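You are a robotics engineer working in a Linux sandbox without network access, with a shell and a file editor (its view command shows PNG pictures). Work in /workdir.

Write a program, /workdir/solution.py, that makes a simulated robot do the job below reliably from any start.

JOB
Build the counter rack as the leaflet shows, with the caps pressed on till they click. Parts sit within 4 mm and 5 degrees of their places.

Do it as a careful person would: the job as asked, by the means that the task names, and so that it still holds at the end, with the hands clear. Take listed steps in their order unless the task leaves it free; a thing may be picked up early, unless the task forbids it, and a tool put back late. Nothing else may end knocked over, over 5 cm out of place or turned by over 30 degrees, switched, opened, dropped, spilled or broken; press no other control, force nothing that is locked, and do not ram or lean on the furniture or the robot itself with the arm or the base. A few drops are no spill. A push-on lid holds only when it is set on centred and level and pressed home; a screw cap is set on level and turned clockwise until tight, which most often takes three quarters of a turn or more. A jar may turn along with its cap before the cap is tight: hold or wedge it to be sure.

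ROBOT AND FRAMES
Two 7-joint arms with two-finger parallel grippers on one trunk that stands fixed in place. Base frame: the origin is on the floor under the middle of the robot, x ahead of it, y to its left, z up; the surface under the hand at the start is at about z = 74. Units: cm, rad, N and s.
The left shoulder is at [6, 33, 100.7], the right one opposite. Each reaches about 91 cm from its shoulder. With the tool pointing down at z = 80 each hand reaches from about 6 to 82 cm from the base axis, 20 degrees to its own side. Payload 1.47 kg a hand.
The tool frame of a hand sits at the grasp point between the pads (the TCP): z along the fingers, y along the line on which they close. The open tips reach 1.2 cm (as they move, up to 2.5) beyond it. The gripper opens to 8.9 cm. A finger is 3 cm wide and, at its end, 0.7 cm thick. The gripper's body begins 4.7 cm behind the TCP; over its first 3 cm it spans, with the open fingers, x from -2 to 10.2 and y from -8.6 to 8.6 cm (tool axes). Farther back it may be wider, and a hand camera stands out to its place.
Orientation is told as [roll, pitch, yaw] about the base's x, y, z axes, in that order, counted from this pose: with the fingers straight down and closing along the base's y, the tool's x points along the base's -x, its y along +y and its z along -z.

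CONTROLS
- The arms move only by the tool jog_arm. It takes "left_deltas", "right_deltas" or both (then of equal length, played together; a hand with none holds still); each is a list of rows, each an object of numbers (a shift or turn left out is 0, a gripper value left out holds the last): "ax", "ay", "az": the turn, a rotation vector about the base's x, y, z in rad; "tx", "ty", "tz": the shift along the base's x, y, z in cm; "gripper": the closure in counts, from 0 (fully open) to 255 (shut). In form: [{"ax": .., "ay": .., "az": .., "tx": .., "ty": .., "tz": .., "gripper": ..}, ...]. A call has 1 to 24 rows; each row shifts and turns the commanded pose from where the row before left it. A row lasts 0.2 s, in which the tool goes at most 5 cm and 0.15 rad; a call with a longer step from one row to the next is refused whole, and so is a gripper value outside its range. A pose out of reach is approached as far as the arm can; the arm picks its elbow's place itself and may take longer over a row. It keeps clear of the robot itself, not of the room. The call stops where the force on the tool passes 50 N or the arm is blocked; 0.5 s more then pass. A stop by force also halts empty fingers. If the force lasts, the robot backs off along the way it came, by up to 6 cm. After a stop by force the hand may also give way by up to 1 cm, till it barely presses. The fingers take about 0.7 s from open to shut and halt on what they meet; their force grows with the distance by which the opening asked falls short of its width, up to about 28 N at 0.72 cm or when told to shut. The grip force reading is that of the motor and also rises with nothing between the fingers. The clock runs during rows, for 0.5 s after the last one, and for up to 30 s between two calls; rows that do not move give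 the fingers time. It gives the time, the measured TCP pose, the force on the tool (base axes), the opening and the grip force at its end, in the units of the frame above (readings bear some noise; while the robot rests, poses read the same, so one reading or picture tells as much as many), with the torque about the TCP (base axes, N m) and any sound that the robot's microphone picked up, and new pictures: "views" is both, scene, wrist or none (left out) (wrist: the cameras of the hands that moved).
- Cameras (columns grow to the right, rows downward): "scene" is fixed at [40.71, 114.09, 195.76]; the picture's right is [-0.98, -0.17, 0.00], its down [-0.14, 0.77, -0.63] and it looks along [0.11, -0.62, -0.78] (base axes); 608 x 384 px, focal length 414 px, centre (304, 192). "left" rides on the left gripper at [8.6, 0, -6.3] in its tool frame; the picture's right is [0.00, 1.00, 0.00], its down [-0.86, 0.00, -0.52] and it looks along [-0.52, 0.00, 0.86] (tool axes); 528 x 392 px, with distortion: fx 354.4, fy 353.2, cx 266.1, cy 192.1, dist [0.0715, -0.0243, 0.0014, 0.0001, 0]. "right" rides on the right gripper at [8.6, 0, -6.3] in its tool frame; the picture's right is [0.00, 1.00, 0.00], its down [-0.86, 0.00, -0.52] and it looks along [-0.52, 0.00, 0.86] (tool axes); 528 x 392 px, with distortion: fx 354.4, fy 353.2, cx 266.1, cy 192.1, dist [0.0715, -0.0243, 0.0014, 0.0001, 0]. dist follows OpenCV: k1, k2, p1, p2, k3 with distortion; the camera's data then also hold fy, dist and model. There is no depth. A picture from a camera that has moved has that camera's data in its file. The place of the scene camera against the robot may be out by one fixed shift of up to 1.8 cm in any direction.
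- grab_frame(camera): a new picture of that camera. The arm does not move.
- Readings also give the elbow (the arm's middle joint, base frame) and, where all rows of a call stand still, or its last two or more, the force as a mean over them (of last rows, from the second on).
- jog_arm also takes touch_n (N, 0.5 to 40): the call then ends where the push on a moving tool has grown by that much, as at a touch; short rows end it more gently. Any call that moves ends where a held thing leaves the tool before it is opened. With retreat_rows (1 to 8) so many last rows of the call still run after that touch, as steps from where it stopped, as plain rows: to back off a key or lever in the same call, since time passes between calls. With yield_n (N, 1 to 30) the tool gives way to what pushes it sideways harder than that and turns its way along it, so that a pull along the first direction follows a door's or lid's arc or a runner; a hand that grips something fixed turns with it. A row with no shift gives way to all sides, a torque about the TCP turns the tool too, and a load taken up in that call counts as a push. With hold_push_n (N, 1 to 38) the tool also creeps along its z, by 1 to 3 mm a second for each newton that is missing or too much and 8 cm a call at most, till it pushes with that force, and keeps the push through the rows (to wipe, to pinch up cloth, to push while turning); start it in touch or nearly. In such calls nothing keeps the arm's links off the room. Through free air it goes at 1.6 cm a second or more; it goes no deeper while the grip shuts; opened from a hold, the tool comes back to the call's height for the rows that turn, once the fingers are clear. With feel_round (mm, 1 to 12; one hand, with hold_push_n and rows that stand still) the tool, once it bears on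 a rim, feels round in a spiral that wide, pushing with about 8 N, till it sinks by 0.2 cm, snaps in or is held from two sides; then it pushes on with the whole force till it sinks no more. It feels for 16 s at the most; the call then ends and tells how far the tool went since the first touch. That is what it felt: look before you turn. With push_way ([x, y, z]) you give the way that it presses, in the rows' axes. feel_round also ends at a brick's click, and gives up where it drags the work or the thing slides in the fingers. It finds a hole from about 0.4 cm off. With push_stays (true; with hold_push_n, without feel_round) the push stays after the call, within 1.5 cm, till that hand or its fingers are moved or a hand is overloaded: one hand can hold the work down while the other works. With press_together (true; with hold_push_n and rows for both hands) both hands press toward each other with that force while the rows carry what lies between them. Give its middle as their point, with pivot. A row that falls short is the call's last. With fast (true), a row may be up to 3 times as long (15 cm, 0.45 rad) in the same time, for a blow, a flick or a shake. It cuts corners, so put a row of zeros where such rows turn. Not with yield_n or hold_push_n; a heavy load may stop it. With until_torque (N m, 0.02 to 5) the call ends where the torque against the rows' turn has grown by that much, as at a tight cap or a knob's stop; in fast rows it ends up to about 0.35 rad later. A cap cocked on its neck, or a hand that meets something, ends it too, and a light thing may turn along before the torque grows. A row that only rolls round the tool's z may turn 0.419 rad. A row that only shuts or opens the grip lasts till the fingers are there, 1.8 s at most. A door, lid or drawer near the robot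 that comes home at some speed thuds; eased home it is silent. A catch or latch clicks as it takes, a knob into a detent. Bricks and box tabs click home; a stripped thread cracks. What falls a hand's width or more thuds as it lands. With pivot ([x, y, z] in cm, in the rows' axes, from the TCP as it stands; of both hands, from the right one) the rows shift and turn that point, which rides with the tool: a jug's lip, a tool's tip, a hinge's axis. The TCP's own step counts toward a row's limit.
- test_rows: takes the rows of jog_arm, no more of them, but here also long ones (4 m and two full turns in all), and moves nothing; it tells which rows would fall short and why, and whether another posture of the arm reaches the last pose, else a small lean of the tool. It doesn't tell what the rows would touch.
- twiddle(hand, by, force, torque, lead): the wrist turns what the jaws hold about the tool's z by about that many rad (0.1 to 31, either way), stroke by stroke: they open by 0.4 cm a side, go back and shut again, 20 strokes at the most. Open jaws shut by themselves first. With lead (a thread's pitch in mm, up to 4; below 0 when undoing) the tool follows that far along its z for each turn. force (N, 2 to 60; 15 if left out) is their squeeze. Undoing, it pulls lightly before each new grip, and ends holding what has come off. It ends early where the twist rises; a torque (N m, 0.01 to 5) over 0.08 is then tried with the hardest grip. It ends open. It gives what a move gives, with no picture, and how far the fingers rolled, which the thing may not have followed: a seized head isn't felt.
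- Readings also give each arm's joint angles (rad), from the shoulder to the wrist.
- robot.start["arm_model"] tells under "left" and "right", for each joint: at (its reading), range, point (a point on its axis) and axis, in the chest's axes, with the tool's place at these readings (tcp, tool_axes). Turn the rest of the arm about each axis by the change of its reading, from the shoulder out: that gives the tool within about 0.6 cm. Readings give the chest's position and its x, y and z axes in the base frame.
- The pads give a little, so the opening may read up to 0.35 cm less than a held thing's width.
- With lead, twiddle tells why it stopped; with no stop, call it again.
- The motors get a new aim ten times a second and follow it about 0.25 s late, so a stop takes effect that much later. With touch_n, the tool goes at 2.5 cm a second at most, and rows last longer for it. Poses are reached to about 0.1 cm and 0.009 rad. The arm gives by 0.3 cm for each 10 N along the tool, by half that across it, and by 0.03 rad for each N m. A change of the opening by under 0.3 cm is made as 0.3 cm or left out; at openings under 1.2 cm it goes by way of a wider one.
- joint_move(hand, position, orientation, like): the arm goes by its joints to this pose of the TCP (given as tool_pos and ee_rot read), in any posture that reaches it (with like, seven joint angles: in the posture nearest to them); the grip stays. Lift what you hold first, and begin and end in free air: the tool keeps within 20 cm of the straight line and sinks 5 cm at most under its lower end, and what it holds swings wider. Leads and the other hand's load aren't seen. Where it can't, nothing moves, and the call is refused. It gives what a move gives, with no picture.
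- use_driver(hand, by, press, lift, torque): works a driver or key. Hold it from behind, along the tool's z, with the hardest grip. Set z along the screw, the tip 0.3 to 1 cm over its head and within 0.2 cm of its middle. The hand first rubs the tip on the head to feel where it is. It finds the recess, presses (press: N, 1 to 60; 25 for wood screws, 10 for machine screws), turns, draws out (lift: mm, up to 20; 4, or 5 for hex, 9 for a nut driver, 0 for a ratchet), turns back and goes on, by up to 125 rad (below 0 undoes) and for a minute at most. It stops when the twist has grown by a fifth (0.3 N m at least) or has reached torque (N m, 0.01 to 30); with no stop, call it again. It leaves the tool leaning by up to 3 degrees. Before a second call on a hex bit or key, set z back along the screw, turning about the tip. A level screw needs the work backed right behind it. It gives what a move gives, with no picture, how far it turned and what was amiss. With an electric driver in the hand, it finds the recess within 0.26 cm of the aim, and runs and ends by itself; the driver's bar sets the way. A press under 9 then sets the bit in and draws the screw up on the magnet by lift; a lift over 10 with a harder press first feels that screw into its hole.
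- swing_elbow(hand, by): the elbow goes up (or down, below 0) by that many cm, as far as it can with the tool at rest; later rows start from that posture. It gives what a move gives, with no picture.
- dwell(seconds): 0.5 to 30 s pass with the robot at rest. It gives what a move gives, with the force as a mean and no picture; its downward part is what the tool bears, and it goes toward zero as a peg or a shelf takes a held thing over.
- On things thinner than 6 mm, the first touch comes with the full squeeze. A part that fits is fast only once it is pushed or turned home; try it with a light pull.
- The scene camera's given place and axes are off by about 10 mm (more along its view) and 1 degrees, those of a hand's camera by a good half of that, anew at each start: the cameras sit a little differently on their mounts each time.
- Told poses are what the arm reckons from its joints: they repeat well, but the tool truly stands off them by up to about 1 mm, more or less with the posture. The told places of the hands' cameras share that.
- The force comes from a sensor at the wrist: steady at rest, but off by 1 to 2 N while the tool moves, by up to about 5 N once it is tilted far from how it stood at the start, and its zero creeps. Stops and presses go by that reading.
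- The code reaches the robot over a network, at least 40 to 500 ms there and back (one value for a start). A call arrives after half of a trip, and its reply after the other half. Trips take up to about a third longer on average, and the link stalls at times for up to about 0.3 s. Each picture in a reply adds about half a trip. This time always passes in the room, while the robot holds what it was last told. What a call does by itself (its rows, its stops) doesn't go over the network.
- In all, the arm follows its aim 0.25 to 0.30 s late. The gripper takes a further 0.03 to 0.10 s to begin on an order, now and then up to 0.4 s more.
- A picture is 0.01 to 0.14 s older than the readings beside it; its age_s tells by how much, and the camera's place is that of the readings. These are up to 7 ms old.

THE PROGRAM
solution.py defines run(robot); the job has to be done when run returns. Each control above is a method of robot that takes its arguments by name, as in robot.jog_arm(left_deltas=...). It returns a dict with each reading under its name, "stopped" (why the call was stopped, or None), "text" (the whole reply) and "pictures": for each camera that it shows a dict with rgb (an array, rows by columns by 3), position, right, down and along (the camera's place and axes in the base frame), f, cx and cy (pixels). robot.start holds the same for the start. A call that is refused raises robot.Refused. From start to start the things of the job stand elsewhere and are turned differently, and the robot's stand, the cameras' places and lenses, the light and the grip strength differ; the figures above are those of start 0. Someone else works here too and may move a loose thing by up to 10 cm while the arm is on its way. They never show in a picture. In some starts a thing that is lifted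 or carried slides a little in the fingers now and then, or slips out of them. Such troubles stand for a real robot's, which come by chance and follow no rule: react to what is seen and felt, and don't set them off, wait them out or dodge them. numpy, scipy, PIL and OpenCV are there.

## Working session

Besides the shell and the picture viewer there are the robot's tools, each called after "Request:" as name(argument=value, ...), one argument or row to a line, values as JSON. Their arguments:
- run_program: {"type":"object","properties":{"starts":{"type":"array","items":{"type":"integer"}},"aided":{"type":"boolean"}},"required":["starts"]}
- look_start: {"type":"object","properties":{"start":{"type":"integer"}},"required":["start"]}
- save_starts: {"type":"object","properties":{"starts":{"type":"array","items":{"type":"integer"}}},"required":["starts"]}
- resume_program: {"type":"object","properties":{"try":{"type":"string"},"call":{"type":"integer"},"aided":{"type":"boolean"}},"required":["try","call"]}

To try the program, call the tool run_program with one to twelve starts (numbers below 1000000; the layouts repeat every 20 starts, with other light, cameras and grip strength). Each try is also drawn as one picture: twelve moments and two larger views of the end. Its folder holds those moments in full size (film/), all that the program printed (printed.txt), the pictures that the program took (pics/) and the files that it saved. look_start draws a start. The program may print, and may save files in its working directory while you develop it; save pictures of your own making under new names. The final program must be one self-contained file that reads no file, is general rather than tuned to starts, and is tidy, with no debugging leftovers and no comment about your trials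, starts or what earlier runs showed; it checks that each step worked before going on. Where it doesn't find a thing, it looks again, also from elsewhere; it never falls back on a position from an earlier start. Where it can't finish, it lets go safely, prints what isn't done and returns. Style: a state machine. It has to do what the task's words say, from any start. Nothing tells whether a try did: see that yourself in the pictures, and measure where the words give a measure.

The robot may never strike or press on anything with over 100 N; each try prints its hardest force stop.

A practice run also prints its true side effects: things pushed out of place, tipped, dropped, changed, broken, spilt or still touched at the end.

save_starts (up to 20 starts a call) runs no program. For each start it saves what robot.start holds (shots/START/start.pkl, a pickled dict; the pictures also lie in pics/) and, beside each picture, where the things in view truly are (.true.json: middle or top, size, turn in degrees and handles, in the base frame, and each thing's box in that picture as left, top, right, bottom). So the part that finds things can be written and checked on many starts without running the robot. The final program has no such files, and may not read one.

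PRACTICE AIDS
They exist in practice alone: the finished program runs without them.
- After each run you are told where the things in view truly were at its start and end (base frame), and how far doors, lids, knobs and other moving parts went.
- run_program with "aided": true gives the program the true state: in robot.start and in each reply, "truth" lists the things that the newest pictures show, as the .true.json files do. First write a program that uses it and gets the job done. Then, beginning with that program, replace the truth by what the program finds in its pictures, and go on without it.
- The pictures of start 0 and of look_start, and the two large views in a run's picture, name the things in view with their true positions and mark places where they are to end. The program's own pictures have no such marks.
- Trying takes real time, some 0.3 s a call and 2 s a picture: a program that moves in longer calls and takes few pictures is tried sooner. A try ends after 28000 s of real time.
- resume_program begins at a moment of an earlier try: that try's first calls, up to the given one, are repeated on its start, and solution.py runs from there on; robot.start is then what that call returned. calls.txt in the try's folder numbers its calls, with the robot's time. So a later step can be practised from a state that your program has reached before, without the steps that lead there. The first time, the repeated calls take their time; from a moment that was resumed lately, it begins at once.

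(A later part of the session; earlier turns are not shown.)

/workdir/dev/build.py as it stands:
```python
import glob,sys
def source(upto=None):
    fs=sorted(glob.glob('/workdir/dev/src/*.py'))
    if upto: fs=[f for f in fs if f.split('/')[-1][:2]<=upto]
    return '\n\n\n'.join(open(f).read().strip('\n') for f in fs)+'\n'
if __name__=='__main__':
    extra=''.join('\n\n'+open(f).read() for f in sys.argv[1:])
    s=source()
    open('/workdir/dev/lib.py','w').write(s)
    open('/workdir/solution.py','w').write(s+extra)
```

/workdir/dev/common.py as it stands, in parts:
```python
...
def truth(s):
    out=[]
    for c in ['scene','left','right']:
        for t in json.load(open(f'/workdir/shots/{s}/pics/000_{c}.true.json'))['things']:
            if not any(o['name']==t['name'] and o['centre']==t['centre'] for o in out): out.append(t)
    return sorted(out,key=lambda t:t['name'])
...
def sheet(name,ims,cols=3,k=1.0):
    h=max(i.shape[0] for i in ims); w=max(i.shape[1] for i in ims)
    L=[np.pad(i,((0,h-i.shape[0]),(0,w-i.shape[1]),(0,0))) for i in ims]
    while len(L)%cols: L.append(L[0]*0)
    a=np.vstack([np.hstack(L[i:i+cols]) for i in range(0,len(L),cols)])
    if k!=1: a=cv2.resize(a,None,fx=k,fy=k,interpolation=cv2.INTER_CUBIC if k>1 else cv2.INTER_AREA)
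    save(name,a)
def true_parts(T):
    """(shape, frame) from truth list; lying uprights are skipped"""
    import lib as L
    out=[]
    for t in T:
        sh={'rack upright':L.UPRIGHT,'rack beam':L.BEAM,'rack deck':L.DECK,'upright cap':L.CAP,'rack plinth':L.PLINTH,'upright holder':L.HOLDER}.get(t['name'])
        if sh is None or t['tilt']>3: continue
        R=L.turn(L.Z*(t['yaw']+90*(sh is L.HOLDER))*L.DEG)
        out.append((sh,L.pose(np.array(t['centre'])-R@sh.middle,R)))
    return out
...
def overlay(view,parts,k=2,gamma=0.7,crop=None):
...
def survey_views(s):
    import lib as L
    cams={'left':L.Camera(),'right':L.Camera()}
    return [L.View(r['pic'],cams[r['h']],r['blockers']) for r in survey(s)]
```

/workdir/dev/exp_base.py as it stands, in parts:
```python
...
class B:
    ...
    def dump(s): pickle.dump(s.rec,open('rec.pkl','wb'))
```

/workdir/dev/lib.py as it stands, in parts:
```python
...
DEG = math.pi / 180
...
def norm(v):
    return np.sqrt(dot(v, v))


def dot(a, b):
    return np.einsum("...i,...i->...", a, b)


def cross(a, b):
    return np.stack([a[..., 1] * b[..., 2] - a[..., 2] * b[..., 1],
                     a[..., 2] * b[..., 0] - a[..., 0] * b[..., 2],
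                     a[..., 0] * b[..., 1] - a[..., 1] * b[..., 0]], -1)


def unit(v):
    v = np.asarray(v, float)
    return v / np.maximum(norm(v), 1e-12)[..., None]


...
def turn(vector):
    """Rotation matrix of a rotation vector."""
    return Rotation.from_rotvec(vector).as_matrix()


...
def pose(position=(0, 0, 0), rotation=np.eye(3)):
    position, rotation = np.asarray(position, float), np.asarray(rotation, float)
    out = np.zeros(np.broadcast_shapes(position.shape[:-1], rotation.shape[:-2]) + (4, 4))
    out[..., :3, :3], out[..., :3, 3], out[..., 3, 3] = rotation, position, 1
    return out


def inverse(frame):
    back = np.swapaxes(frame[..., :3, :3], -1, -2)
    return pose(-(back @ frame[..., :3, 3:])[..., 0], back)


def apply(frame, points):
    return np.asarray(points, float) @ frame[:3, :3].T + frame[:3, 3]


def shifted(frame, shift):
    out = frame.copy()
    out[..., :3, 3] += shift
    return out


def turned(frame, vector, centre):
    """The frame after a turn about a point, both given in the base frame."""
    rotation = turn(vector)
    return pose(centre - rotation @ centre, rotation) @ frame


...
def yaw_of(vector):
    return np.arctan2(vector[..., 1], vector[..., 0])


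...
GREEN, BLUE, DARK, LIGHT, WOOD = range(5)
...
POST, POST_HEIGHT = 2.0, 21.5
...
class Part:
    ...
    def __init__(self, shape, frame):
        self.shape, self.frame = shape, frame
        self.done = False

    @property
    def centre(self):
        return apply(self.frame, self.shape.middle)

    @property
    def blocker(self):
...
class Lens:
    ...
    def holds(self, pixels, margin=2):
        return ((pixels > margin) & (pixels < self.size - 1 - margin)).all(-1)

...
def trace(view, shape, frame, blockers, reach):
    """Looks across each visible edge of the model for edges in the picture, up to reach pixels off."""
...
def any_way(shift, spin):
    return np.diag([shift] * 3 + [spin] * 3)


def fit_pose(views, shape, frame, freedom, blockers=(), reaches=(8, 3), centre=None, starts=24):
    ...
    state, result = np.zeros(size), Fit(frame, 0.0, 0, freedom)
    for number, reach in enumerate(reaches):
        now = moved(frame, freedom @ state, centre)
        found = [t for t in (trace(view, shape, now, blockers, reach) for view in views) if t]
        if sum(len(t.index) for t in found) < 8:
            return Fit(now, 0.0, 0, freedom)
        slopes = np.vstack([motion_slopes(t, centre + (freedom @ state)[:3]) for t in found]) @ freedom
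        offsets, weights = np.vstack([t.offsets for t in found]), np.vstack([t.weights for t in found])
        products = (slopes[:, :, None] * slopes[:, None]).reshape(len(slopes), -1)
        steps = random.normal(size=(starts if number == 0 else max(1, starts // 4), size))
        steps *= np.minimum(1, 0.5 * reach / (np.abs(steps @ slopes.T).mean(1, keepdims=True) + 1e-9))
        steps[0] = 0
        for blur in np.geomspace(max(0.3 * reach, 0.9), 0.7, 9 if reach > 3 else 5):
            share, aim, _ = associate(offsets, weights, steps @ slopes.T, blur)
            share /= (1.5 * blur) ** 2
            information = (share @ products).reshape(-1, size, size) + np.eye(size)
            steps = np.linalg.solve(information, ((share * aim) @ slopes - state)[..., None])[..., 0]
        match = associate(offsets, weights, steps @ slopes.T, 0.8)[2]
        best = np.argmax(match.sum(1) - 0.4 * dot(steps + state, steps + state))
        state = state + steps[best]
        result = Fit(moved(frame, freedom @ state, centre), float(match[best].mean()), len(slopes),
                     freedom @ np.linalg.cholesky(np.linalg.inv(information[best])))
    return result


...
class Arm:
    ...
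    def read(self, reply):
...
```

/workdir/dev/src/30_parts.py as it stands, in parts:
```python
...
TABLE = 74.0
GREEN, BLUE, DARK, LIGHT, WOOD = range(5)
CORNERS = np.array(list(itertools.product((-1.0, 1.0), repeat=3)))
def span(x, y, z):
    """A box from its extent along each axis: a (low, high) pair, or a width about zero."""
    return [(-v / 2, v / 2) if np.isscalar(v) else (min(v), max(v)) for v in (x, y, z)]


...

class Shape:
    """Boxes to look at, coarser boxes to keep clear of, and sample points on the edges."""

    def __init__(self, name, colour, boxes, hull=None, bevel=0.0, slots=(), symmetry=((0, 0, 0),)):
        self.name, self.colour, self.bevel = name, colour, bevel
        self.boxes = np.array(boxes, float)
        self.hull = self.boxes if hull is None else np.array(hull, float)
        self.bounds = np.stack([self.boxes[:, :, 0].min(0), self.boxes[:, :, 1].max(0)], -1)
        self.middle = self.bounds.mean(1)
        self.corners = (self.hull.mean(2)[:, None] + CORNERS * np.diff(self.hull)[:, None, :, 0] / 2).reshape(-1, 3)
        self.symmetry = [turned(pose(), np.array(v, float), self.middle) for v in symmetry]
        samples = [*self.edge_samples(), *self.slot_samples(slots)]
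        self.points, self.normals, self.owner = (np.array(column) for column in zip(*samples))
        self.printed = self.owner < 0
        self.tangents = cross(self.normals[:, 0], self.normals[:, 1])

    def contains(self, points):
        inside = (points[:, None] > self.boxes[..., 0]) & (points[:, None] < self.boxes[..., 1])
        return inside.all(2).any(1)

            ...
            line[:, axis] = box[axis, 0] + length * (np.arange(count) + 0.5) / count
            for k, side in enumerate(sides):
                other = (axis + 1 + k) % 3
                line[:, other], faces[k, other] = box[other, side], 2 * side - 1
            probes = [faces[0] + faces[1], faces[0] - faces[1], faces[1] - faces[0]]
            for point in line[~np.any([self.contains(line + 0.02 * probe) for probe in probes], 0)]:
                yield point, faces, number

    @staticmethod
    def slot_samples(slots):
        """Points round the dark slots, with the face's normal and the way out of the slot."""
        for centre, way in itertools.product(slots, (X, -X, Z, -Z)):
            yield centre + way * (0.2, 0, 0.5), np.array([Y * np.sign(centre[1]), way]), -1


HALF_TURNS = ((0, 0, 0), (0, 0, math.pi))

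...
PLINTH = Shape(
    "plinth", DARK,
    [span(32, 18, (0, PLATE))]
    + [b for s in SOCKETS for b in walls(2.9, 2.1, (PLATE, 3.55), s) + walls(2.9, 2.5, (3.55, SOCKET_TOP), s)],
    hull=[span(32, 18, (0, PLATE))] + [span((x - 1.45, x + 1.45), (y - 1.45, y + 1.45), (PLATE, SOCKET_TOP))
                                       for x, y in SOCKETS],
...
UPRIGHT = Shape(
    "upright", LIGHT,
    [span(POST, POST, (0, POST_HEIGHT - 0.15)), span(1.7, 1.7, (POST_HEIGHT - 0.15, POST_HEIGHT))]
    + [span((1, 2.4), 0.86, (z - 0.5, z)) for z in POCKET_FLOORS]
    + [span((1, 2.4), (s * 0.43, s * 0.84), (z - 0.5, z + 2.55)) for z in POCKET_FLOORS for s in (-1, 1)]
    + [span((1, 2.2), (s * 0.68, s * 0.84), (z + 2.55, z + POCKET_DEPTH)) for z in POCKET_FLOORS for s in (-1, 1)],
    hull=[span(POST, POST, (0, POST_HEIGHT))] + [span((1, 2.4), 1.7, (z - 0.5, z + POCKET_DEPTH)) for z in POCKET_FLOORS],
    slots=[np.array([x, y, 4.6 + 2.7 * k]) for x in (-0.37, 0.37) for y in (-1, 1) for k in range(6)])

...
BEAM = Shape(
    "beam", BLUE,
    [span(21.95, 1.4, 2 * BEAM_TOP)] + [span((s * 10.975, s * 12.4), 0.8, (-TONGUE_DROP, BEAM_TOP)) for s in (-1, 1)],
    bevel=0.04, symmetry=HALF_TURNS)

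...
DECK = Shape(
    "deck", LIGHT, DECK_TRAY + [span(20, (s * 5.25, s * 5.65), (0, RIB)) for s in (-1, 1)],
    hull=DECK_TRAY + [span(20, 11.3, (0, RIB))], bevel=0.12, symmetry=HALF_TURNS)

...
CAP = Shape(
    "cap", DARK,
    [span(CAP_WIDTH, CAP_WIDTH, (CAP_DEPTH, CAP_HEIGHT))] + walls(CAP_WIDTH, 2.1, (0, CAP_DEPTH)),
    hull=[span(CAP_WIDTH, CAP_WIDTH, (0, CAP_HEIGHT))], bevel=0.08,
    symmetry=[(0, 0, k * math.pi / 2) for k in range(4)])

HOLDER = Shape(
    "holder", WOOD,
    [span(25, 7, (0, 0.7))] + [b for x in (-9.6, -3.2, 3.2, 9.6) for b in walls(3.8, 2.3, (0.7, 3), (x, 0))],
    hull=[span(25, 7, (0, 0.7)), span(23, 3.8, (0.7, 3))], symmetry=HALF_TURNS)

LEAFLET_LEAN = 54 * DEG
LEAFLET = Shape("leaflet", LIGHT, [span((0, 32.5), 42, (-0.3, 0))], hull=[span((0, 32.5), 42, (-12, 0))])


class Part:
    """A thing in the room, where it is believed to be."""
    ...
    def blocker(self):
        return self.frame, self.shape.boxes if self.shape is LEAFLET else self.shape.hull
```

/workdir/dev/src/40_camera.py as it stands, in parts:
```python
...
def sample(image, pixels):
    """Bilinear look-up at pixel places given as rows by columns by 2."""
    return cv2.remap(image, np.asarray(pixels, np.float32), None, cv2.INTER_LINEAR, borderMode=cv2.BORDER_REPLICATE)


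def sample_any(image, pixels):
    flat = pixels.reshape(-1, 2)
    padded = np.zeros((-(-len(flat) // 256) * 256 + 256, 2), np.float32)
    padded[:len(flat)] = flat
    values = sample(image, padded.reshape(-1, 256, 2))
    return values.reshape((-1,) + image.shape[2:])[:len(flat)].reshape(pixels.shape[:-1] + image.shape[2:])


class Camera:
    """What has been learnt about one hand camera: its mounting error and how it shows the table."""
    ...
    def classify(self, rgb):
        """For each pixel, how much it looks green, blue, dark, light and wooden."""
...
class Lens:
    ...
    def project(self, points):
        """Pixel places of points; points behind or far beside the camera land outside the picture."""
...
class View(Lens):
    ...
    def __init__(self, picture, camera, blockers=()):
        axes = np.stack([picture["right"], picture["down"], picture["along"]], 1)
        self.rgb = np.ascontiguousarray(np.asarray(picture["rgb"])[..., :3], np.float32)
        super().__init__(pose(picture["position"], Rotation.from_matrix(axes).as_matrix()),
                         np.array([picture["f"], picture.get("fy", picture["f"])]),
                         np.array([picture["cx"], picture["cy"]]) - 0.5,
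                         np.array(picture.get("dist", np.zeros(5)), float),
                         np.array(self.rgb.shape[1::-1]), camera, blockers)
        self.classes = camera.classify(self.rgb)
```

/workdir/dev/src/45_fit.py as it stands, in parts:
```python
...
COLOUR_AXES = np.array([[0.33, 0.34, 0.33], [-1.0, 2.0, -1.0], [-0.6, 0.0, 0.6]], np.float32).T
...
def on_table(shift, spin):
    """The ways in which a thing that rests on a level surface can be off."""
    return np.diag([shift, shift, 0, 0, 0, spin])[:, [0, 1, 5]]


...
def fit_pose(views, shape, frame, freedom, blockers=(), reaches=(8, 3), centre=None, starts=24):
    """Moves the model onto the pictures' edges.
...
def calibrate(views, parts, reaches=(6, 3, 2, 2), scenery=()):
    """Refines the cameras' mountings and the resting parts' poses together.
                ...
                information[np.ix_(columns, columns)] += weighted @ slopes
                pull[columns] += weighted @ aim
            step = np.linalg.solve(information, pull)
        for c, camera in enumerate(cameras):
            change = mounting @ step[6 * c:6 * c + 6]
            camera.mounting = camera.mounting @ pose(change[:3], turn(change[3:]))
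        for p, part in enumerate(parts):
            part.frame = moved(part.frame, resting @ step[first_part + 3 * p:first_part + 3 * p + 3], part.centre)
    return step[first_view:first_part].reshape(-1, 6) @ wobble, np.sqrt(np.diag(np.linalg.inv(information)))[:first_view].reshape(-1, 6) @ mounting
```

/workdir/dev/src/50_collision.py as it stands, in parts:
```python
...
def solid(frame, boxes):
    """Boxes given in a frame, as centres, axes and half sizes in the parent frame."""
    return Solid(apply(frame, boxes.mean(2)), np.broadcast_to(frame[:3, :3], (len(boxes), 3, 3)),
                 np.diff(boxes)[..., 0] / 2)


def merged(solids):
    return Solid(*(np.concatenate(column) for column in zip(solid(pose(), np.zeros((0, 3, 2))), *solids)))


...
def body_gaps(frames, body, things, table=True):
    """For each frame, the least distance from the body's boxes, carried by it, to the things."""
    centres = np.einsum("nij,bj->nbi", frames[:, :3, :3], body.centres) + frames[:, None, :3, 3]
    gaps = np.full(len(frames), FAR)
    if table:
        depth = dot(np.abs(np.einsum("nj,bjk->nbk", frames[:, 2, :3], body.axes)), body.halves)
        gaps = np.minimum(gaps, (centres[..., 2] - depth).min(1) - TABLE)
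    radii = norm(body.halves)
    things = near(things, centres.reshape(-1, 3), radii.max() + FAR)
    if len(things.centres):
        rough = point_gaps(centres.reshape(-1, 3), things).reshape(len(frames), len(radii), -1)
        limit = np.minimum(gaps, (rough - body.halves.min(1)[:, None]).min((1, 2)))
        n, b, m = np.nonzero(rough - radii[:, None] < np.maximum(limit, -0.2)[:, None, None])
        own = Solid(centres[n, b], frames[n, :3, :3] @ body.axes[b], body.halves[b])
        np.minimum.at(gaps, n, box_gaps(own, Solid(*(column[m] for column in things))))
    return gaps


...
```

```bash
cd /workdir; python3 - <<'E'
s=open('dev/src/40_camera.py').read()
s=s.replace('''        self.classes = camera.classify(self.rgb)''','''        self.classes = camera.classify(self.rgb)

    def cover(self, blockers):
        """Which pixels the boxes cover."""
        mask = np.zeros(self.rgb.shape[:2], np.uint8)
        for frame, boxes in blockers:
            for pixels in self.project(apply(frame, box_corners(boxes))):
                if pixels.min() > -4000:
                    cv2.fillConvexPoly(mask, cv2.convexHull(pixels.astype(np.int32)), 1)
        return mask''')
s=s.replace('''def sample_any(image, pixels):
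    flat = pixels.reshape(-1, 2)
    padded = np.zeros((-(-len(flat) // 256) * 256 + 256, 2), np.float32)
    padded[:len(flat)] = flat
    values = sample(image, padded.reshape(-1, 256, 2))
    return values.reshape((-1,) + image.shape[2:])[:len(flat)].reshape(pixels.shape[:-1] + image.shape[2:])


''','')
open('dev/src/40_camera.py','w').write(s)
s=open('dev/src/30_parts.py').read()
s=s.replace('''class Shape:''','''def box_corners(boxes):
    return boxes.mean(2)[:, None] + CORNERS * np.diff(boxes)[:, None, :, 0] / 2


def quarter_turns(*axes_and_counts):
    """Rotations by so many quarter turns about each axis."""
    return [turn(axis * count * math.pi / 2) for axis, counts in axes_and_counts for count in counts]


class Shape:''')
s=s.replace('''    """Boxes to look at, coarser boxes to keep clear of, and sample points on the edges."""

    def __init__(self, name, colour, boxes, hull=None, bevel=0.0, slots=(), symmetry=((0, 0, 0),)):
''','''    """Boxes to look at, coarser boxes to keep clear of, and sample points on the edges.

    Turns in symmetry leave the shape as it is; turns in alike leave it much the same to look at.
    """

    def __init__(self, name, colour, boxes, hull=None, bevel=0.0, slots=(), symmetry=(), alike=()):
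''')
s=s.replace('''        self.middle = self.bounds.mean(1)
        self.corners = (self.hull.mean(2)[:, None] + CORNERS * np.diff(self.hull)[:, None, :, 0] / 2).reshape(-1, 3)
        self.symmetry = [turned(pose(), np.array(v, float), self.middle) for v in symmetry]
''','''        self.middle = Z * self.bounds[2].mean()
        self.corners = box_corners(self.hull).reshape(-1, 3)
        self.symmetry, self.alike = ([pose(self.middle - rotation @ self.middle, rotation) for rotation in (np.eye(3), *turns)]
                                     for turns in (symmetry, alike))
''')
s=s.replace('''    @staticmethod
    def slot_samples''','''    def resting(self, frame, height):
        """The frame, raised or lowered until the shape's lowest corner is at the height."""
        return shifted(frame, Z * (height - apply(frame, self.corners)[:, 2].min()))

    @staticmethod
    def slot_samples''')
s=s.replace("HALF_TURNS = ((0, 0, 0), (0, 0, math.pi))","HALF_TURNS = quarter_turns((Z, [2]))")
s=s.replace("for y in (-1, 1) for k in range(6)])","for y in (-1, 1) for k in range(6)],\n    alike=quarter_turns((Z, [1, 2, 3]), (X, [2]), (Y, [2]), (unit(X + Y), [2]), (unit(X - Y), [2])))")
s=s.replace('''BEAM_TOP)) for s in (-1, 1)],
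    bevel=0.04, symmetry=HALF_TURNS)''','''BEAM_TOP)) for s in (-1, 1)],
    bevel=0.04, symmetry=HALF_TURNS, alike=quarter_turns((X, [1, 2, 3])))''')
s=s.replace("bevel=0.12, symmetry=HALF_TURNS)","bevel=0.12, symmetry=HALF_TURNS, alike=quarter_turns((X, [2])))")
s=s.replace("symmetry=[(0, 0, k * math.pi / 2) for k in range(4)])","symmetry=quarter_turns((Z, [1, 2, 3])), alike=quarter_turns((X, [1, 2, 3]), (Y, [1, 3])))")
s=s.replace('''LEAFLET_LEAN = 54 * DEG
LEAFLET = Shape("leaflet", LIGHT, [span((0, 32.5), 42, (-0.3, 0))], hull=[span((0, 32.5), 42, (-12, 0))])
''','''LEAFLET_LEAN = turn(-54 * DEG * Y)
LEAFLET = Shape("leaflet", LIGHT, [span(32.5, 42, 0.3)])
''')
s=s.replace('''        return self.frame, self.shape.boxes if self.shape is LEAFLET else self.shape.hull''','''        return self.frame, self.shape.hull''')
open('dev/src/30_parts.py','w').write(s)
s=open('dev/src/45_fit.py').read()
s=s[:s.index('    return step[first_view:first_part]')]
open('dev/src/45_fit.py','w').write(s)
s=open('dev/common.py').read()
s=s.replace("np.array(t['centre'])-R@sh.middle","np.array(t['centre'])-R@sh.bounds.mean(1)")
open('dev/common.py','w').write(s)
E
cat > dev/src/52_detect.py <<'E'
# --------------------------------------------------------------------------------------
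# Finding the parts in a set of pictures
# --------------------------------------------------------------------------------------

WHOLE_TABLE = np.array([(25.0, 103.0), (-82.0, 82.0)])
GOOD_SUPPORT = 0.4


class Chart:
    """The pictures laid over one another on level planes: what lies in a plane agrees in all."""

    SCALE, BORDER = 3, 72

    def __init__(self, views, region=WHOLE_TABLE, tall=()):
        self.views, self.origin, self.layers = views, region[:, 0], {}
        self.cells = (np.diff(region)[:, 0] // 2).astype(int) + 1
        self.size = self.cells * 2 * self.SCALE
        self.sources = []
        for view in views:
            clear = 1 - cv2.dilate(view.cover([*view.blockers, *(part.blocker for part in tall)]), np.ones((5, 5)))
            clear[[0, -1]] = clear[:, [0, -1]] = 0
            tones = cv2.GaussianBlur(view.rgb @ COLOUR_AXES, (0, 0), 0.8)
            self.sources.append((cv2.merge([*cv2.split(tones), clear.astype(np.float32)]), cv2.merge(view.classes[1:])))

    def place(self, cell):
        return self.origin + (np.asarray(cell) + 0.5) / self.SCALE

    def layer(self, height):
        """Maps of the colour classes, and of the edges by the cosine and sine of twice their way."""
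        if height not in self.layers:
            axes = [start + 2 * np.arange(-1, count + 1) + 1 for start, count in zip(self.origin, self.cells)]
            grid, rim = np.stack(np.meshgrid(*axes, [height], indexing="ij"), -1)[:, :, 0], 2 * self.SCALE
            total, weight = np.zeros((*self.size, 6), np.float32), np.zeros((*self.size, 1), np.float32)
            for view, (tones, classes) in zip(self.views, self.sources):
                pixels = cv2.resize(view.project(grid).astype(np.float32), None, fx=rim, fy=rim)[rim:-rim, rim:-rim]
                flat = sample(tones, pixels)
                clear = cv2.erode(np.ascontiguousarray(flat[..., 3]), np.ones((3, 3)))[..., None]
                gx, gy = (cv2.Sobel(flat, -1, k, 1 - k)[..., :3] / (4 * flat[..., :1] + 100) for k in (0, 1))
                xx, yy, xy = dot(gx, gx), dot(gy, gy), dot(gx, gy)
                edges = cv2.merge([xx - yy, 2 * xy]) / (xx + yy + 0.07 ** 2)[..., None]
                total[..., :4] += sample(classes, pixels) * clear
                total[..., 4:] += edges * clear
                weight += clear
            maps = (total / (weight + 0.2)).transpose(2, 0, 1)
            self.layers[height] = np.pad(maps, ((0, 0), (self.BORDER,) * 2, (self.BORDER,) * 2))
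        return self.layers[height]

    def probes(self, shape, rest):
        """Where to look for the shape's colour, for other colours and for its level edges."""
        points, normals = apply(rest, shape.points[~shape.printed]), shape.normals[~shape.printed] @ rest[:3, :3].T
        upper = normals[..., 2].min(1) > -0.9
        points, normals = points[upper], normals[upper]
        outward = unit((normals * (np.abs(normals[..., 2:]) < 0.9) * (1, 1, 0)).sum(1))
        outer = ~shape.contains(apply(inverse(rest), points + 1.2 * outward - 0.2 * Z)) & (dot(outward, points - rest[:3, 3]) > 0)
        chosen = np.random.default_rng(0).permutation(np.nonzero(outer)[0])[:40]
        points, outward, level = points[chosen], outward[chosen], normals[chosen, :, 2].max(1) > 0.9
        low = np.round(points[:, 2] * 2) / 2
        heights = np.where(points[:, 2] < TABLE + 7, low, 3 * np.round(points[:, 2] / 3))
        return points, outward, level, heights

    def guesses(self, shape, rest, count):
        """The likeliest frames of the shape, lying as in rest but shifted and turned on the level."""
        points, outward, level, heights = self.probes(shape, rest)
        layers = [self.layer(height) for height in heights]
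        period = 2 * math.pi / (len(shape.symmetry) if abs(rest[2, 2]) > 0.9 else 1)
        step = np.clip(0.55 / norm(points[:, :2]).max(), 3 * DEG, 15 * DEG)
        best, best_yaw = np.zeros(self.size, np.float32), np.zeros(self.size, np.float32)
        for yaw in np.arange(0, period, step):
            rotation, score = turn(yaw * Z), np.zeros(self.size, np.float32)
            for point, way, edge, maps in zip(points @ rotation.T, outward @ rotation.T, level, layers):
                terms = [(shape.colour - 1, -0.5, 1.0), (shape.colour - 1, 1.1, -0.6)]
                terms += edge * [(4, 0.0, way[0] ** 2 - way[1] ** 2), (5, 0.0, 2 * way[0] * way[1])]
                for channel, offset, weight in terms:
                    x, y = (self.BORDER + round(self.SCALE * (point[k] + offset * way[k])) for k in (0, 1))
                    cv2.scaleAdd(maps[channel, x:x + self.size[0], y:y + self.size[1]], weight / len(points), score, score)
            best_yaw[score > best] = yaw
            np.maximum(best, score, out=best)
        peaks = np.argwhere((best >= cv2.dilate(best, np.ones((7, 7)))) & (best > 0.35))
        peaks = peaks[np.argsort(-best[tuple(peaks.T)])][:count]
        return [(pose((*self.place(cell), 0), turn(best_yaw[tuple(cell)] * Z)) @ rest,best[tuple(cell)]) for cell in peaks]


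def overlaps(shape, frame, parts, depth=0.5):
    """Whether the shape would reach into the table or into one of the parts."""
    others = merged([solid(*part.blocker) for part in parts])
    return body_gaps(frame[None], solid(pose(), shape.hull), others)[0] < -depth
E
sed -i 's/np.maximum(limit, -0.2)\[:, None, None\])/np.maximum(limit, 0)[:, None, None])/' dev/src/50_collision.py
python3 dev/build.py
cat > tmp/t9.py <<'E'
import sys,time; sys.path.insert(0,'/workdir/dev')
from common import *; from lib import *
np.set_printoptions(precision=2,suppress=True,linewidth=200)
for s in map(int,sys.argv[1:]):
    V=survey_views(s); t=time.time()
    c=Chart(V); g=c.guesses(PLINTH,PLINTH.resting(pose(),TABLE),2); print(s,[(f[:2,3],v) for f,v in g],time.time()-t)
    f=fit_pose(V,PLINTH,g[0][0],on_table(1,.05),reaches=(14,8)); P=Part(PLINTH,f.frame)
    calibrate(V,[P],(16,10,6,3,2)); print(P.centre,f.support,fit_pose(V,PLINTH,P.frame,on_table(1,.05),reaches=(2,)).support,time.time()-t)
    c=Chart(V)
    for sh,R,h,n in [(LEAFLET,LEAFLET_LEAN,0,2),(DECK,np.eye(3),0,3),(HOLDER,np.eye(3),0,2),(BEAM,np.eye(3),0,6),(CAP,np.eye(3),0,6),(UPRIGHT,np.eye(3),0,7),(UPRIGHT,turn(X*math.pi/2),0,3),(UPRIGHT,turn(X*math.pi/2),2.8,3)]:
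        t=time.time(); rest=sh.resting(pose(-R@sh.middle,R),TABLE+h)
        g=c.guesses(sh,rest,n); t=time.time()-t
        print(sh.name,'%.1fs'%t,' '.join('(%.0f,%.0f y%.0f %.2f f%.2f)'%(*apply(f,sh.middle)[:2],yaw_of(f[:3,0])/DEG,v,fit_pose(V,sh,f,on_table(.5,.1),reaches=(6,3)).support) for f,v in g))
E
python3 tmp/t9.py 14 1
```

```text
Traceback (most recent call last):
  File "/workdir/tmp/t9.py", line 6, in <module>
    c=Chart(V); g=c.guesses(PLINTH,PLINTH.resting(pose(),TABLE),2); print(s,[(f[:2,3],v) for f,v in g],time.time()-t)
                  ~~~~~~~~~^^^^^^^^^^^^^^^^^^^^^^^^^^^^^^^^^^^^^^^
  File "/workdir/dev/lib.py", line 881, in guesses
    terms += edge * [(4, 0.0, way[0] ** 2 - way[1] ** 2), (5, 0.0, 2 * way[0] * way[1])]
             ~~~~~^~~~~~~~~~~~~~~~~~~~~~~~~~~~~~~~~~~~~~~~~~~~~~~~~~~~~~~~~~~~~~~~~~~~~~
TypeError: can't multiply sequence by non-int of type 'numpy.bool'
```

```bash
cd /workdir; python3 - <<'E'
s=open('dev/src/52_detect.py').read()
s=s.replace('''                terms += edge * [(4, 0.0, way[0] ** 2 - way[1] ** 2), (5, 0.0, 2 * way[0] * way[1])]''','''                if edge:
                    terms += [(4, 0.0, way[0] ** 2 - way[1] ** 2), (5, 0.0, 2 * way[0] * way[1])]''')
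open('dev/src/52_detect.py','w').write(s)
E
python3 dev/build.py;python3 tmp/t9.py 14 1
```

```text
14 [(array([65.83,  0.17]), np.float32(0.7801738)), (array([57.5 ,  8.17]), np.float32(0.454842))] 1.7464938163757324
[66.29 -0.25 75.9 ] 0.2441352800589872 0.4443097621367165 2.3515942096710205
leaflet 2.9s (84,-47 y84 0.47 f0.08) (94,-40 y177 0.47 f0.16)
deck 0.6s (63,28 y0 1.34 f0.50) (71,-49 y159 1.28 f0.48) (68,-44 y72 0.74 f0.19)
holder 0.4s (66,43 y0 0.95 f0.35) (60,44 y177 0.63 f0.24)
beam 0.2s (72,-35 y6 1.36 f0.58) (68,-29 y0 1.33 f0.62) (64,-24 y3 1.32 f0.66) (73,-20 y3 1.32 f0.56) (68,-35 y6 1.03 f0.31) (68,-24 y3 0.89 f0.36)
cap 0.0s (50,-0 y45 1.07 f0.33) (43,-6 y30 1.00 f0.32) (43,7 y0 0.99 f0.31) (37,8 y75 0.98 f0.33) (74,-14 y75 0.84 f0.31) (74,14 y0 0.83 f0.30)
upright 0.6s (42,48 y-162 0.86 f0.55) (79,32 y-13 0.70 f0.55) (88,28 y0 0.68 f0.51) (89,28 y-174 0.65 f0.28) (103,12 y-38 0.62 f0.04) (103,10 y-38 0.62 f0.05) (104,31 y-100 0.59 f0.05)
upright 0.5s (73,-44 y66 0.77 f0.13) (64,32 y84 0.76 f0.15) (70,-53 y-111 0.75 f0.13)
upright 0.7s (62,36 y-57 0.76 f0.15) (64,34 y141 0.75 f0.16) (61,33 y-48 0.70 f0.15)
1 [(array([65.83, -0.5 ]), np.float32(0.72201073)), (array([73.17, -6.83]), np.float32(0.5104539))] 1.6273400783538818
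[65.99 -0.19 75.9 ] 0.24188568518441195 0.46101807163863767 2.1435184478759766
leaflet 2.8s (84,-72 y96 0.54 f0.17) (94,-32 y-180 0.49 f0.18)
deck 0.5s (62,-51 y27 1.38 f0.52) (68,28 y3 1.25 f0.51) (94,-19 y0 0.72 f0.22)
holder 0.4s (66,43 y0 1.04 f0.38) (72,43 y0 0.72 f0.27)
beam 0.2s (64,-29 y0 1.35 f0.61) (70,-24 y9 1.32 f0.59) (61,-34 y171 1.28 f0.61) (38,-3 y174 1.09 f0.57) (56,-34 y171 0.89 f0.34) (75,-23 y9 0.86 f0.34)
cap 0.0s (43,-28 y75 1.15 f0.39) (52,14 y45 1.05 f0.36) (48,4 y30 1.03 f0.36) (82,10 y45 0.92 f0.31) (73,14 y15 0.90 f0.31) (73,-14 y0 0.83 f0.33)
upright 0.6s (74,52 y-25 0.74 f0.56) (64,54 y-38 0.72 f0.58) (84,16 y161 0.66 f0.28) (103,-40 y-38 0.66 f0.12) (103,-34 y-38 0.66 f0.10) (104,-40 y-100 0.64 f0.12) (88,-44 y87 0.62 f0.12)
upright 0.5s (65,-56 y-66 0.80 f0.12) (61,-46 y111 0.77 f0.15) (87,-22 y177 0.70 f0.16)
upright 0.7s (74,29 y-177 0.84 f0.52) (90,-39 y-180 0.69 f0.17) (86,78 y-60 0.68 f0.17)
```

```bash
cd /workdir; cat > tmp/t10.py <<'E'
import sys,time; sys.path.insert(0,'/workdir/dev')
from common import *; from lib import *
out=[]
for s in [14,1,10]:
    V=survey_views(s)
    c=Chart(V); g=c.guesses(PLINTH,PLINTH.resting(pose(),TABLE),2)
    f=fit_pose(V,PLINTH,g[0][0],on_table(1,.05),reaches=(14,8)); P=Part(PLINTH,f.frame)
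    calibrate(V,[P],(16,10,6,3,2)); c=Chart(V)
    m=c.layer(75.0)[:,72:-72,72:-72]
    im=np.einsum('kxy,kc->xyc',m[:4],np.array([[0,0,255],[0,0,0],[255,255,255],[200,120,0]]))+(1-m[:4].sum(0))[...,None]*(0,130,0)
    m=c.layer(79.0)[:,72:-72,72:-72]
    e=np.hypot(m[4],m[5])[...,None]*np.ones(3)*300
    out+=[im[::-1,::-1].clip(0,255).astype(np.uint8),e[::-1,::-1].clip(0,255).astype(np.uint8)]
    print([t for t in truth(s) if 'leaf' in t['name']])
sheet('a',out,2,1.4)
E
python3 tmp/t10.py; python3 - <<'E'
import sys; sys.path.insert(0,'/workdir/dev')
from common import *
for s in range(20): print(s,[(t['centre'],t['size'],t['yaw']) for t in truth(s) if 'leaf' in t['name']],end='; ')
E
```

```text
[]
[]
[]
0 []; 1 []; 2 []; 3 []; 4 []; 5 []; 6 []; 7 []; 8 []; 9 []; 10 []; 11 []; 12 []; 13 []; 14 []; 15 []; 16 []; 17 []; 18 []; 19 []; 
```

View /workdir/tmp/a.png

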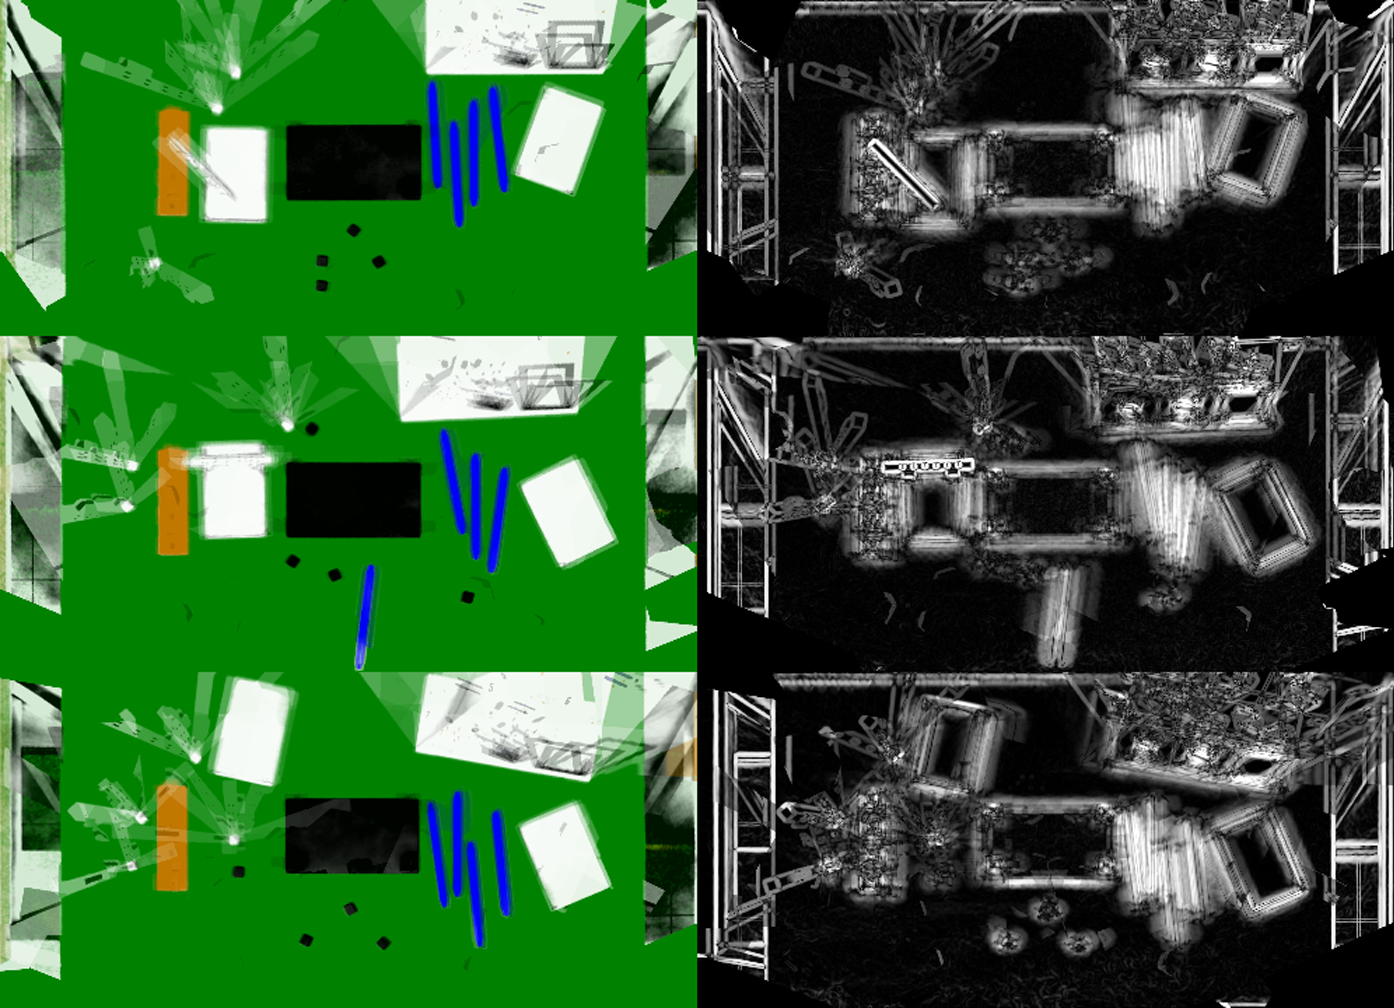

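```bash
cd /workdir; python3 - <<'E'
s=open('dev/src/30_parts.py').read()
s=s.replace('''LEAFLET = Shape("leaflet", LIGHT, [span(32.5, 42, 0.3)])
''','''LEAFLET = Shape(
    "leaflet", LIGHT, [span(12, 42, 0.3)],
    hull=[span((-6, 27), 42.4, 0.3), span((1, 9), 42.4, (-8, 0)), span((9, 27), 42.4, (-12, 0))])

BAR = Shape("bar", LIGHT, [span(POST, POST, (0, POST_HEIGHT))])
''')
s=s.replace('''        self.shape, self.frame = shape, frame
        self.done = False
''','''        self.shape, self.frame = shape, frame
        self.done = False

    @property
    def level(self):
        """Whether it rests squarely on the table."""
        return np.abs(self.frame[2, :3]).max() > 0.99999 and abs(apply(self.frame, self.shape.corners)[:, 2].min() - TABLE) < 0.01
''')
open('dev/src/30_parts.py','w').write(s)
s=open('dev/src/45_fit.py').read()
s=s.replace('''        products = (slopes''','''        telling = np.concatenate([np.where(t.outline | shape.printed[t.index], 1.0, 0.2) for t in found])
        products = (slopes''')
s=s.replace("float(match[best].mean()), len(slopes),","match[best] @ telling / telling.sum(), telling.sum(),")
open('dev/src/45_fit.py','w').write(s)
s=open('dev/src/52_detect.py').read()
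s=s.replace('''    def guesses(self, shape, rest, count):
        """The likeliest frames of the shape, lying as in rest but shifted and turned on the level."""''','''    def guesses(self, shape, rest):
        """Scores and frames for the shape, lying as in rest but shifted and turned on the level."""''')
s=s.replace('''        period = 2 * math.pi / (len(shape.symmetry) if abs(rest[2, 2]) > 0.9 else 1)
''','''        period = math.pi if shape is BAR else 2 * math.pi / len(shape.symmetry)
''')
s=s.replace('''(best > 0.35))
        peaks = peaks[np.argsort(-best[tuple(peaks.T)])][:count]
        return [(pose((*self.place(cell), 0), turn(best_yaw[tuple(cell)] * Z)) @ rest,best[tuple(cell)]) for cell in peaks]
''','''(best > 0.45))
        return [(best[x, y], pose((*self.place((x, y)), 0), turn(best_yaw[x, y] * Z)) @ rest) for x, y in peaks]
''')
s+='''

def levelled(shape, frame):
    """The frame, turned about the shape's middle until its steepest axis is upright."""
    steepest = frame[:3, np.argmax(np.abs(frame[2, :3]))]
    lean = cross(steepest * np.sign(steepest[2]), Z)
    return turned(frame, unit(lean) * math.asin(min(1, norm(lean))), apply(frame, shape.middle))


def settled(shape, frame):
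    """The frame, set squarely on the table if it is nearly so."""
    rest = shape.resting(levelled(shape, frame), TABLE)
    return rest if norm(apply(rest, shape.corners) - apply(frame, shape.corners)).max() < 0.45 else frame


def best_fit(views, shape, frames, freedom, blockers, reaches=(7, 3, 2)):
    """The best of the fits that begin at each of the frames."""
    if len(frames) > 2:
        fits = [fit_pose(views, shape, frame, freedom, blockers, reaches[:1]) for frame in frames]
        frames = [fit.frame for fit in sorted(fits, key=lambda fit: -fit.support)[:3]]
    return max((fit_pose(views, shape, frame, freedom, blockers, reaches) for frame in frames), key=lambda fit: fit.support)


def usual_guesses(chart, shape):
    """Frames at which the shape may stand on the table as it was laid out, each with its variants."""
    rest = shape.resting(pose(rotation=LEAFLET_LEAN if shape is LEAFLET else np.eye(3)), TABLE)
    spins = pose(rotation=turn(np.outer(np.arange(0, 360, 30 if shape is UPRIGHT else 360) * DEG, Z)))
    return [(score, frame @ spins) for score, frame in chart.guesses(shape, rest)]


def fallen_guesses(chart, shape, heights):
    """Frames at which the shape may have come to lie, on any side and on top of other things."""
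    template, rotation = (BAR, turn(X * math.pi / 2)) if shape is UPRIGHT else (shape, np.eye(3))
    rest = pose(-rotation @ shape.middle, rotation)
    return [(score, frame @ np.array(shape.alike)) for height in heights
            for score, frame in chart.guesses(template, template.resting(rest, height))]


def confirm(views, shape, guesses, known, wanted, freedom, tries):
    """Fits the likeliest guesses and keeps those that the pictures bear out."""
    found = []
    for _, frames in sorted(guesses, key=lambda guess: -guess[0]):
        if len(found) == wanted or tries == 0:
            break
        others = [*known, *found]
        taken = any(part.shape is shape and norm(part.centre - apply(frames[0], shape.middle)) < 1.8 for part in others)
        if taken or overlaps(BAR if shape is UPRIGHT else shape, frames[0], others, 0.9):
            continue
        blockers = [part.blocker for part in others]
        fit = best_fit(views, shape, frames, freedom, blockers)
        good = fit.support > GOOD_SUPPORT and fit.count > 12 and not overlaps(shape, fit.frame, others)
        DEBUG.append((shape.name,_,fit.support,fit.count,good,apply(fit.frame,shape.middle)))
        if good:
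            found.append(Part(shape, settled(shape, fit.frame)))
        else:
            tries -= 1
    return found


def find(views, shape, wanted, known, region=WHOLE_TABLE, chart=None):
    """Up to so many parts of the shape besides the known ones."""
    chart = chart or Chart(views, region)
    upright = np.diag([0.6, 0.6, 0.3, 0.004, 0.004, 0.15])
    found = confirm(views, shape, usual_guesses(chart, shape), known, wanted, upright, 3)
    if len(found) < wanted and len(shape.alike) > 1:
        guesses = fallen_guesses(chart, shape, TABLE + np.array([0.0, 1.0, 2.0, 3.0]))
        found += confirm(views, shape, guesses, [*known, *found], wanted - len(found), any_way(0.7, 0.08), 8)
    return found
DEBUG=[]
'''
open('dev/src/52_detect.py','w').write(s)
E
python3 dev/build.py
cat > tmp/t9.py <<'E'
import sys,time; sys.path.insert(0,'/workdir/dev')
from common import *; from lib import *
import lib
np.set_printoptions(precision=2,suppress=True,linewidth=200)
NAME={'rack upright':UPRIGHT,'rack beam':BEAM,'rack deck':DECK,'upright cap':CAP,'rack plinth':PLINTH,'upright holder':HOLDER}
for s in map(int,sys.argv[1:]):
    V=survey_views(s); t=time.time(); DEBUG.clear()
    c=Chart(V); g=max(usual_guesses(c,PLINTH),key=lambda g:g[0])[1][0]
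    P=[Part(PLINTH,fit_pose(V,PLINTH,g,on_table(1,.05),reaches=(14,8)).frame)]
    calibrate(V,P,(16,10,6,3,2)); c=Chart(V)
    for sh,n in [(DECK,2),(BEAM,4),(HOLDER,1),(LEAFLET,1),(UPRIGHT,4),(CAP,4)]:
        f=find(V,sh,n,P,chart=c); P+=f
        if len(f)<n: print('MISSING',sh.name)
        if sh is BEAM: calibrate(V,[p for p in P if p.level],(4,2))
    calibrate(V,[p for p in P if p.level and p.shape not in (LEAFLET,HOLDER)],(3,2),[p for p in P if not p.level])
    err={}
    for T in truth(s):
        sh=NAME.get(T['name'])
        if sh is None: continue
        p=min([p for p in P if p.shape is sh],key=lambda p:norm(p.centre-T['centre']))
        e=apply(p.frame,sh.bounds.mean(1))-T['centre']
        per=360/len(sh.symmetry); ey=(yaw_of(p.frame[:3,0])/DEG-T['yaw']-90*(sh is HOLDER)+per/2)%per-per/2 if T['tilt']<3 else 0
        err.setdefault(sh.name[:3],[]).append((norm(e),abs(ey)))
    print(s,'%.0fs'%(time.time()-t),' '.join(f"{k} {np.max(v,0)[0]:.2f}/{np.max(v,0)[1]:.0f}" for k,v in err.items()),'| min ok',{k[:3]:round(float(min(d[2] for d in DEBUG if d[0]==k and d[4])),2) for k in dict.fromkeys(d[0] for d in DEBUG if d[4])},'rejected',[(d[0][:3],round(float(d[2]),2)) for d in DEBUG if not d[4]])
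    pickle.dump([(p.shape.name,p.frame) for p in P],open(f'/workdir/tmp/found{s}.pkl','wb'))
E
(python3 tmp/t9.py 0 1 2 3 4 5 8 9 > tmp/o1 2>&1 & python3 tmp/t9.py 10 13 14 15 16 17 18 19 > tmp/o2 2>&1; wait; cat tmp/o1 tmp/o2)
```

```text
MISSING holder
0 17s bea 0.22/0 dec 0.29/0 pli 0.07/0 upr 0.15/1 cap 0.20/0 | min ok {'dec': 0.57, 'bea': 0.64, 'lea': 0.63, 'upr': 0.55, 'cap': 0.46} rejected [('hol', 0.39), ('hol', 0.03), ('hol', 0.03), ('upr', 0.17), ('upr', 0.07), ('upr', 0.07)]
MISSING cap
1 16s bea 0.26/0 dec 0.33/0 upr 0.15/1 cap 31.61/1 | min ok {'dec': 0.6, 'bea': 0.62, 'hol': 0.44, 'lea': 0.56, 'upr': 0.66, 'cap': 0.45} rejected [('upr', 0.08), ('upr', 0.05), ('upr', 0.07), ('upr', 0.26), ('cap', 0.38), ('cap', 0.36), ('cap', 0.33), ('cap', 0.38), ('cap', 0.57), ('cap', 0.41), ('cap', 0.35), ('cap', 0.32), ('cap', 0.36), ('cap', 0.57), ('cap', 0.38)]
MISSING cap
Traceback (most recent call last):
  File "/workdir/tmp/t9.py", line 20, in <module>
    p=min([p for p in P if p.shape is sh],key=lambda p:norm(p.centre-T['centre']))
ValueError: min() iterable argument is empty
10 13s bea 0.13/0 dec 0.18/0 pli 0.10/0 upr 0.19/1 cap 0.20/1 hol 0.06/0 | min ok {'dec': 0.52, 'bea': 0.64, 'hol': 0.43, 'lea': 0.57, 'upr': 0.62, 'cap': 0.4} rejected []
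MISSING cap
Traceback (most recent call last):
  File "/workdir/tmp/t9.py", line 20, in <module>
    p=min([p for p in P if p.shape is sh],key=lambda p:norm(p.centre-T['centre']))
ValueError: min() iterable argument is empty
```

```bash
cd /workdir; cat > tmp/t10.py <<'E'
import sys,time; sys.path.insert(0,'/workdir/dev')
from common import *; from lib import *
np.set_printoptions(precision=2,suppress=True,linewidth=200)
out=[]
for s in [2,13]:
    V=survey_views(s); P=[Part(*p) for p in true_parts(truth(s))]
    calibrate(V,[p for p in P if p.shape in (BEAM,CAP,UPRIGHT)],(16,10,6,3,2))
    for p in [p for p in P if p.shape is CAP][:2]:
        print(fit_pose(V,CAP,p.frame,on_table(.3,.05),reaches=(3,2))[1:3]); n=0
        for v in V:
            u=v.project(p.centre)
            if v.holds(u,20) and n<4:
                x,y=u.astype(int); n+=1
                im=overlay(v,[p],6,0.7,(x-18,y-18,x+18,y+18)); out+=[im,cv2.resize((v.classes[DARK][y-18:y+18,x-18:x+18,None]*np.ones(3)*255).astype(np.uint8),None,fx=6,fy=6)]
                t=trace(v,CAP,p.frame,[],2)
                if t and n==1: print(t.weights.max(1)[t.outline],t.offsets[np.arange(len(t.index)),t.weights.argmax(1)][t.outline])
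sheet('a',out,8,.9)
E
python3 tmp/t10.py
```

```text
(np.float64(0.36672547113024945), np.float64(102.0))
[0.98 0.98 0.91 0.66 0.74 0.91 0.89 0.92 0.69 0.21 0.16 0.15 0.64 0.93 0.88 0.88 0.82 0.7  0.9  0.95 0.88 0.87] [ 0.14  0.12  0.07 -0.01 -0.61 -0.56 -0.43 -0.56 -1.44  0.53  0.51  0.45 -1.51 -1.58 -1.68 -2.64 -2.47 -2.57 -2.6  -2.41 -2.52 -2.55]
(np.float64(0.3701125856669921), np.float64(165.6))
[0.7  0.75 0.98 0.91 0.71 0.81 0.99 0.73 0.48 0.51 0.61 0.15 0.15 0.15 0.21 0.15 0.75 0.77 0.66 0.69 0.86 0.77] [ 0.39  0.44  0.41  0.29  0.01  0.14 -0.06  0.06 -0.32 -0.17 -0.17  0.17 -0.02  0.03  0.07  0.14 -2.38 -1.88 -0.32 -0.23 -0.17 -2.62]
(np.float64(0.27924810890473817), np.float64(156.8))
[0.94 0.79 0.46 0.26 0.43 0.77 0.5  0.49 0.16 0.86 0.9  0.15 0.15 0.15 0.15 0.15 0.15 0.15 0.15 0.15 0.31 0.15] [-0.92 -0.92 -0.89 -1.35 -2.21  0.16  0.38  0.63  1.05 -2.07 -0.8  -0.61 -0.69 -0.65 -0.63 -1.09 -1.06 -1.23  0.79  0.96 -1.89  0.85]
(np.float64(0.29007624663037374), np.float64(112.0))
[0.81 0.58 0.55 0.73 0.47 0.88 0.73 0.87 0.28 0.34 0.3  0.87 0.91 0.91 0.85 0.32 0.51 0.63 0.26 0.86 0.87 0.77] [-1.17 -1.   -1.   -1.01 -0.48 -0.47 -0.29 -0.46  0.54  0.5   0.41 -2.32 -2.29 -2.23 -2.38 -0.42 -0.47 -0.6   0.93 -1.08 -1.06 -1.45]
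```

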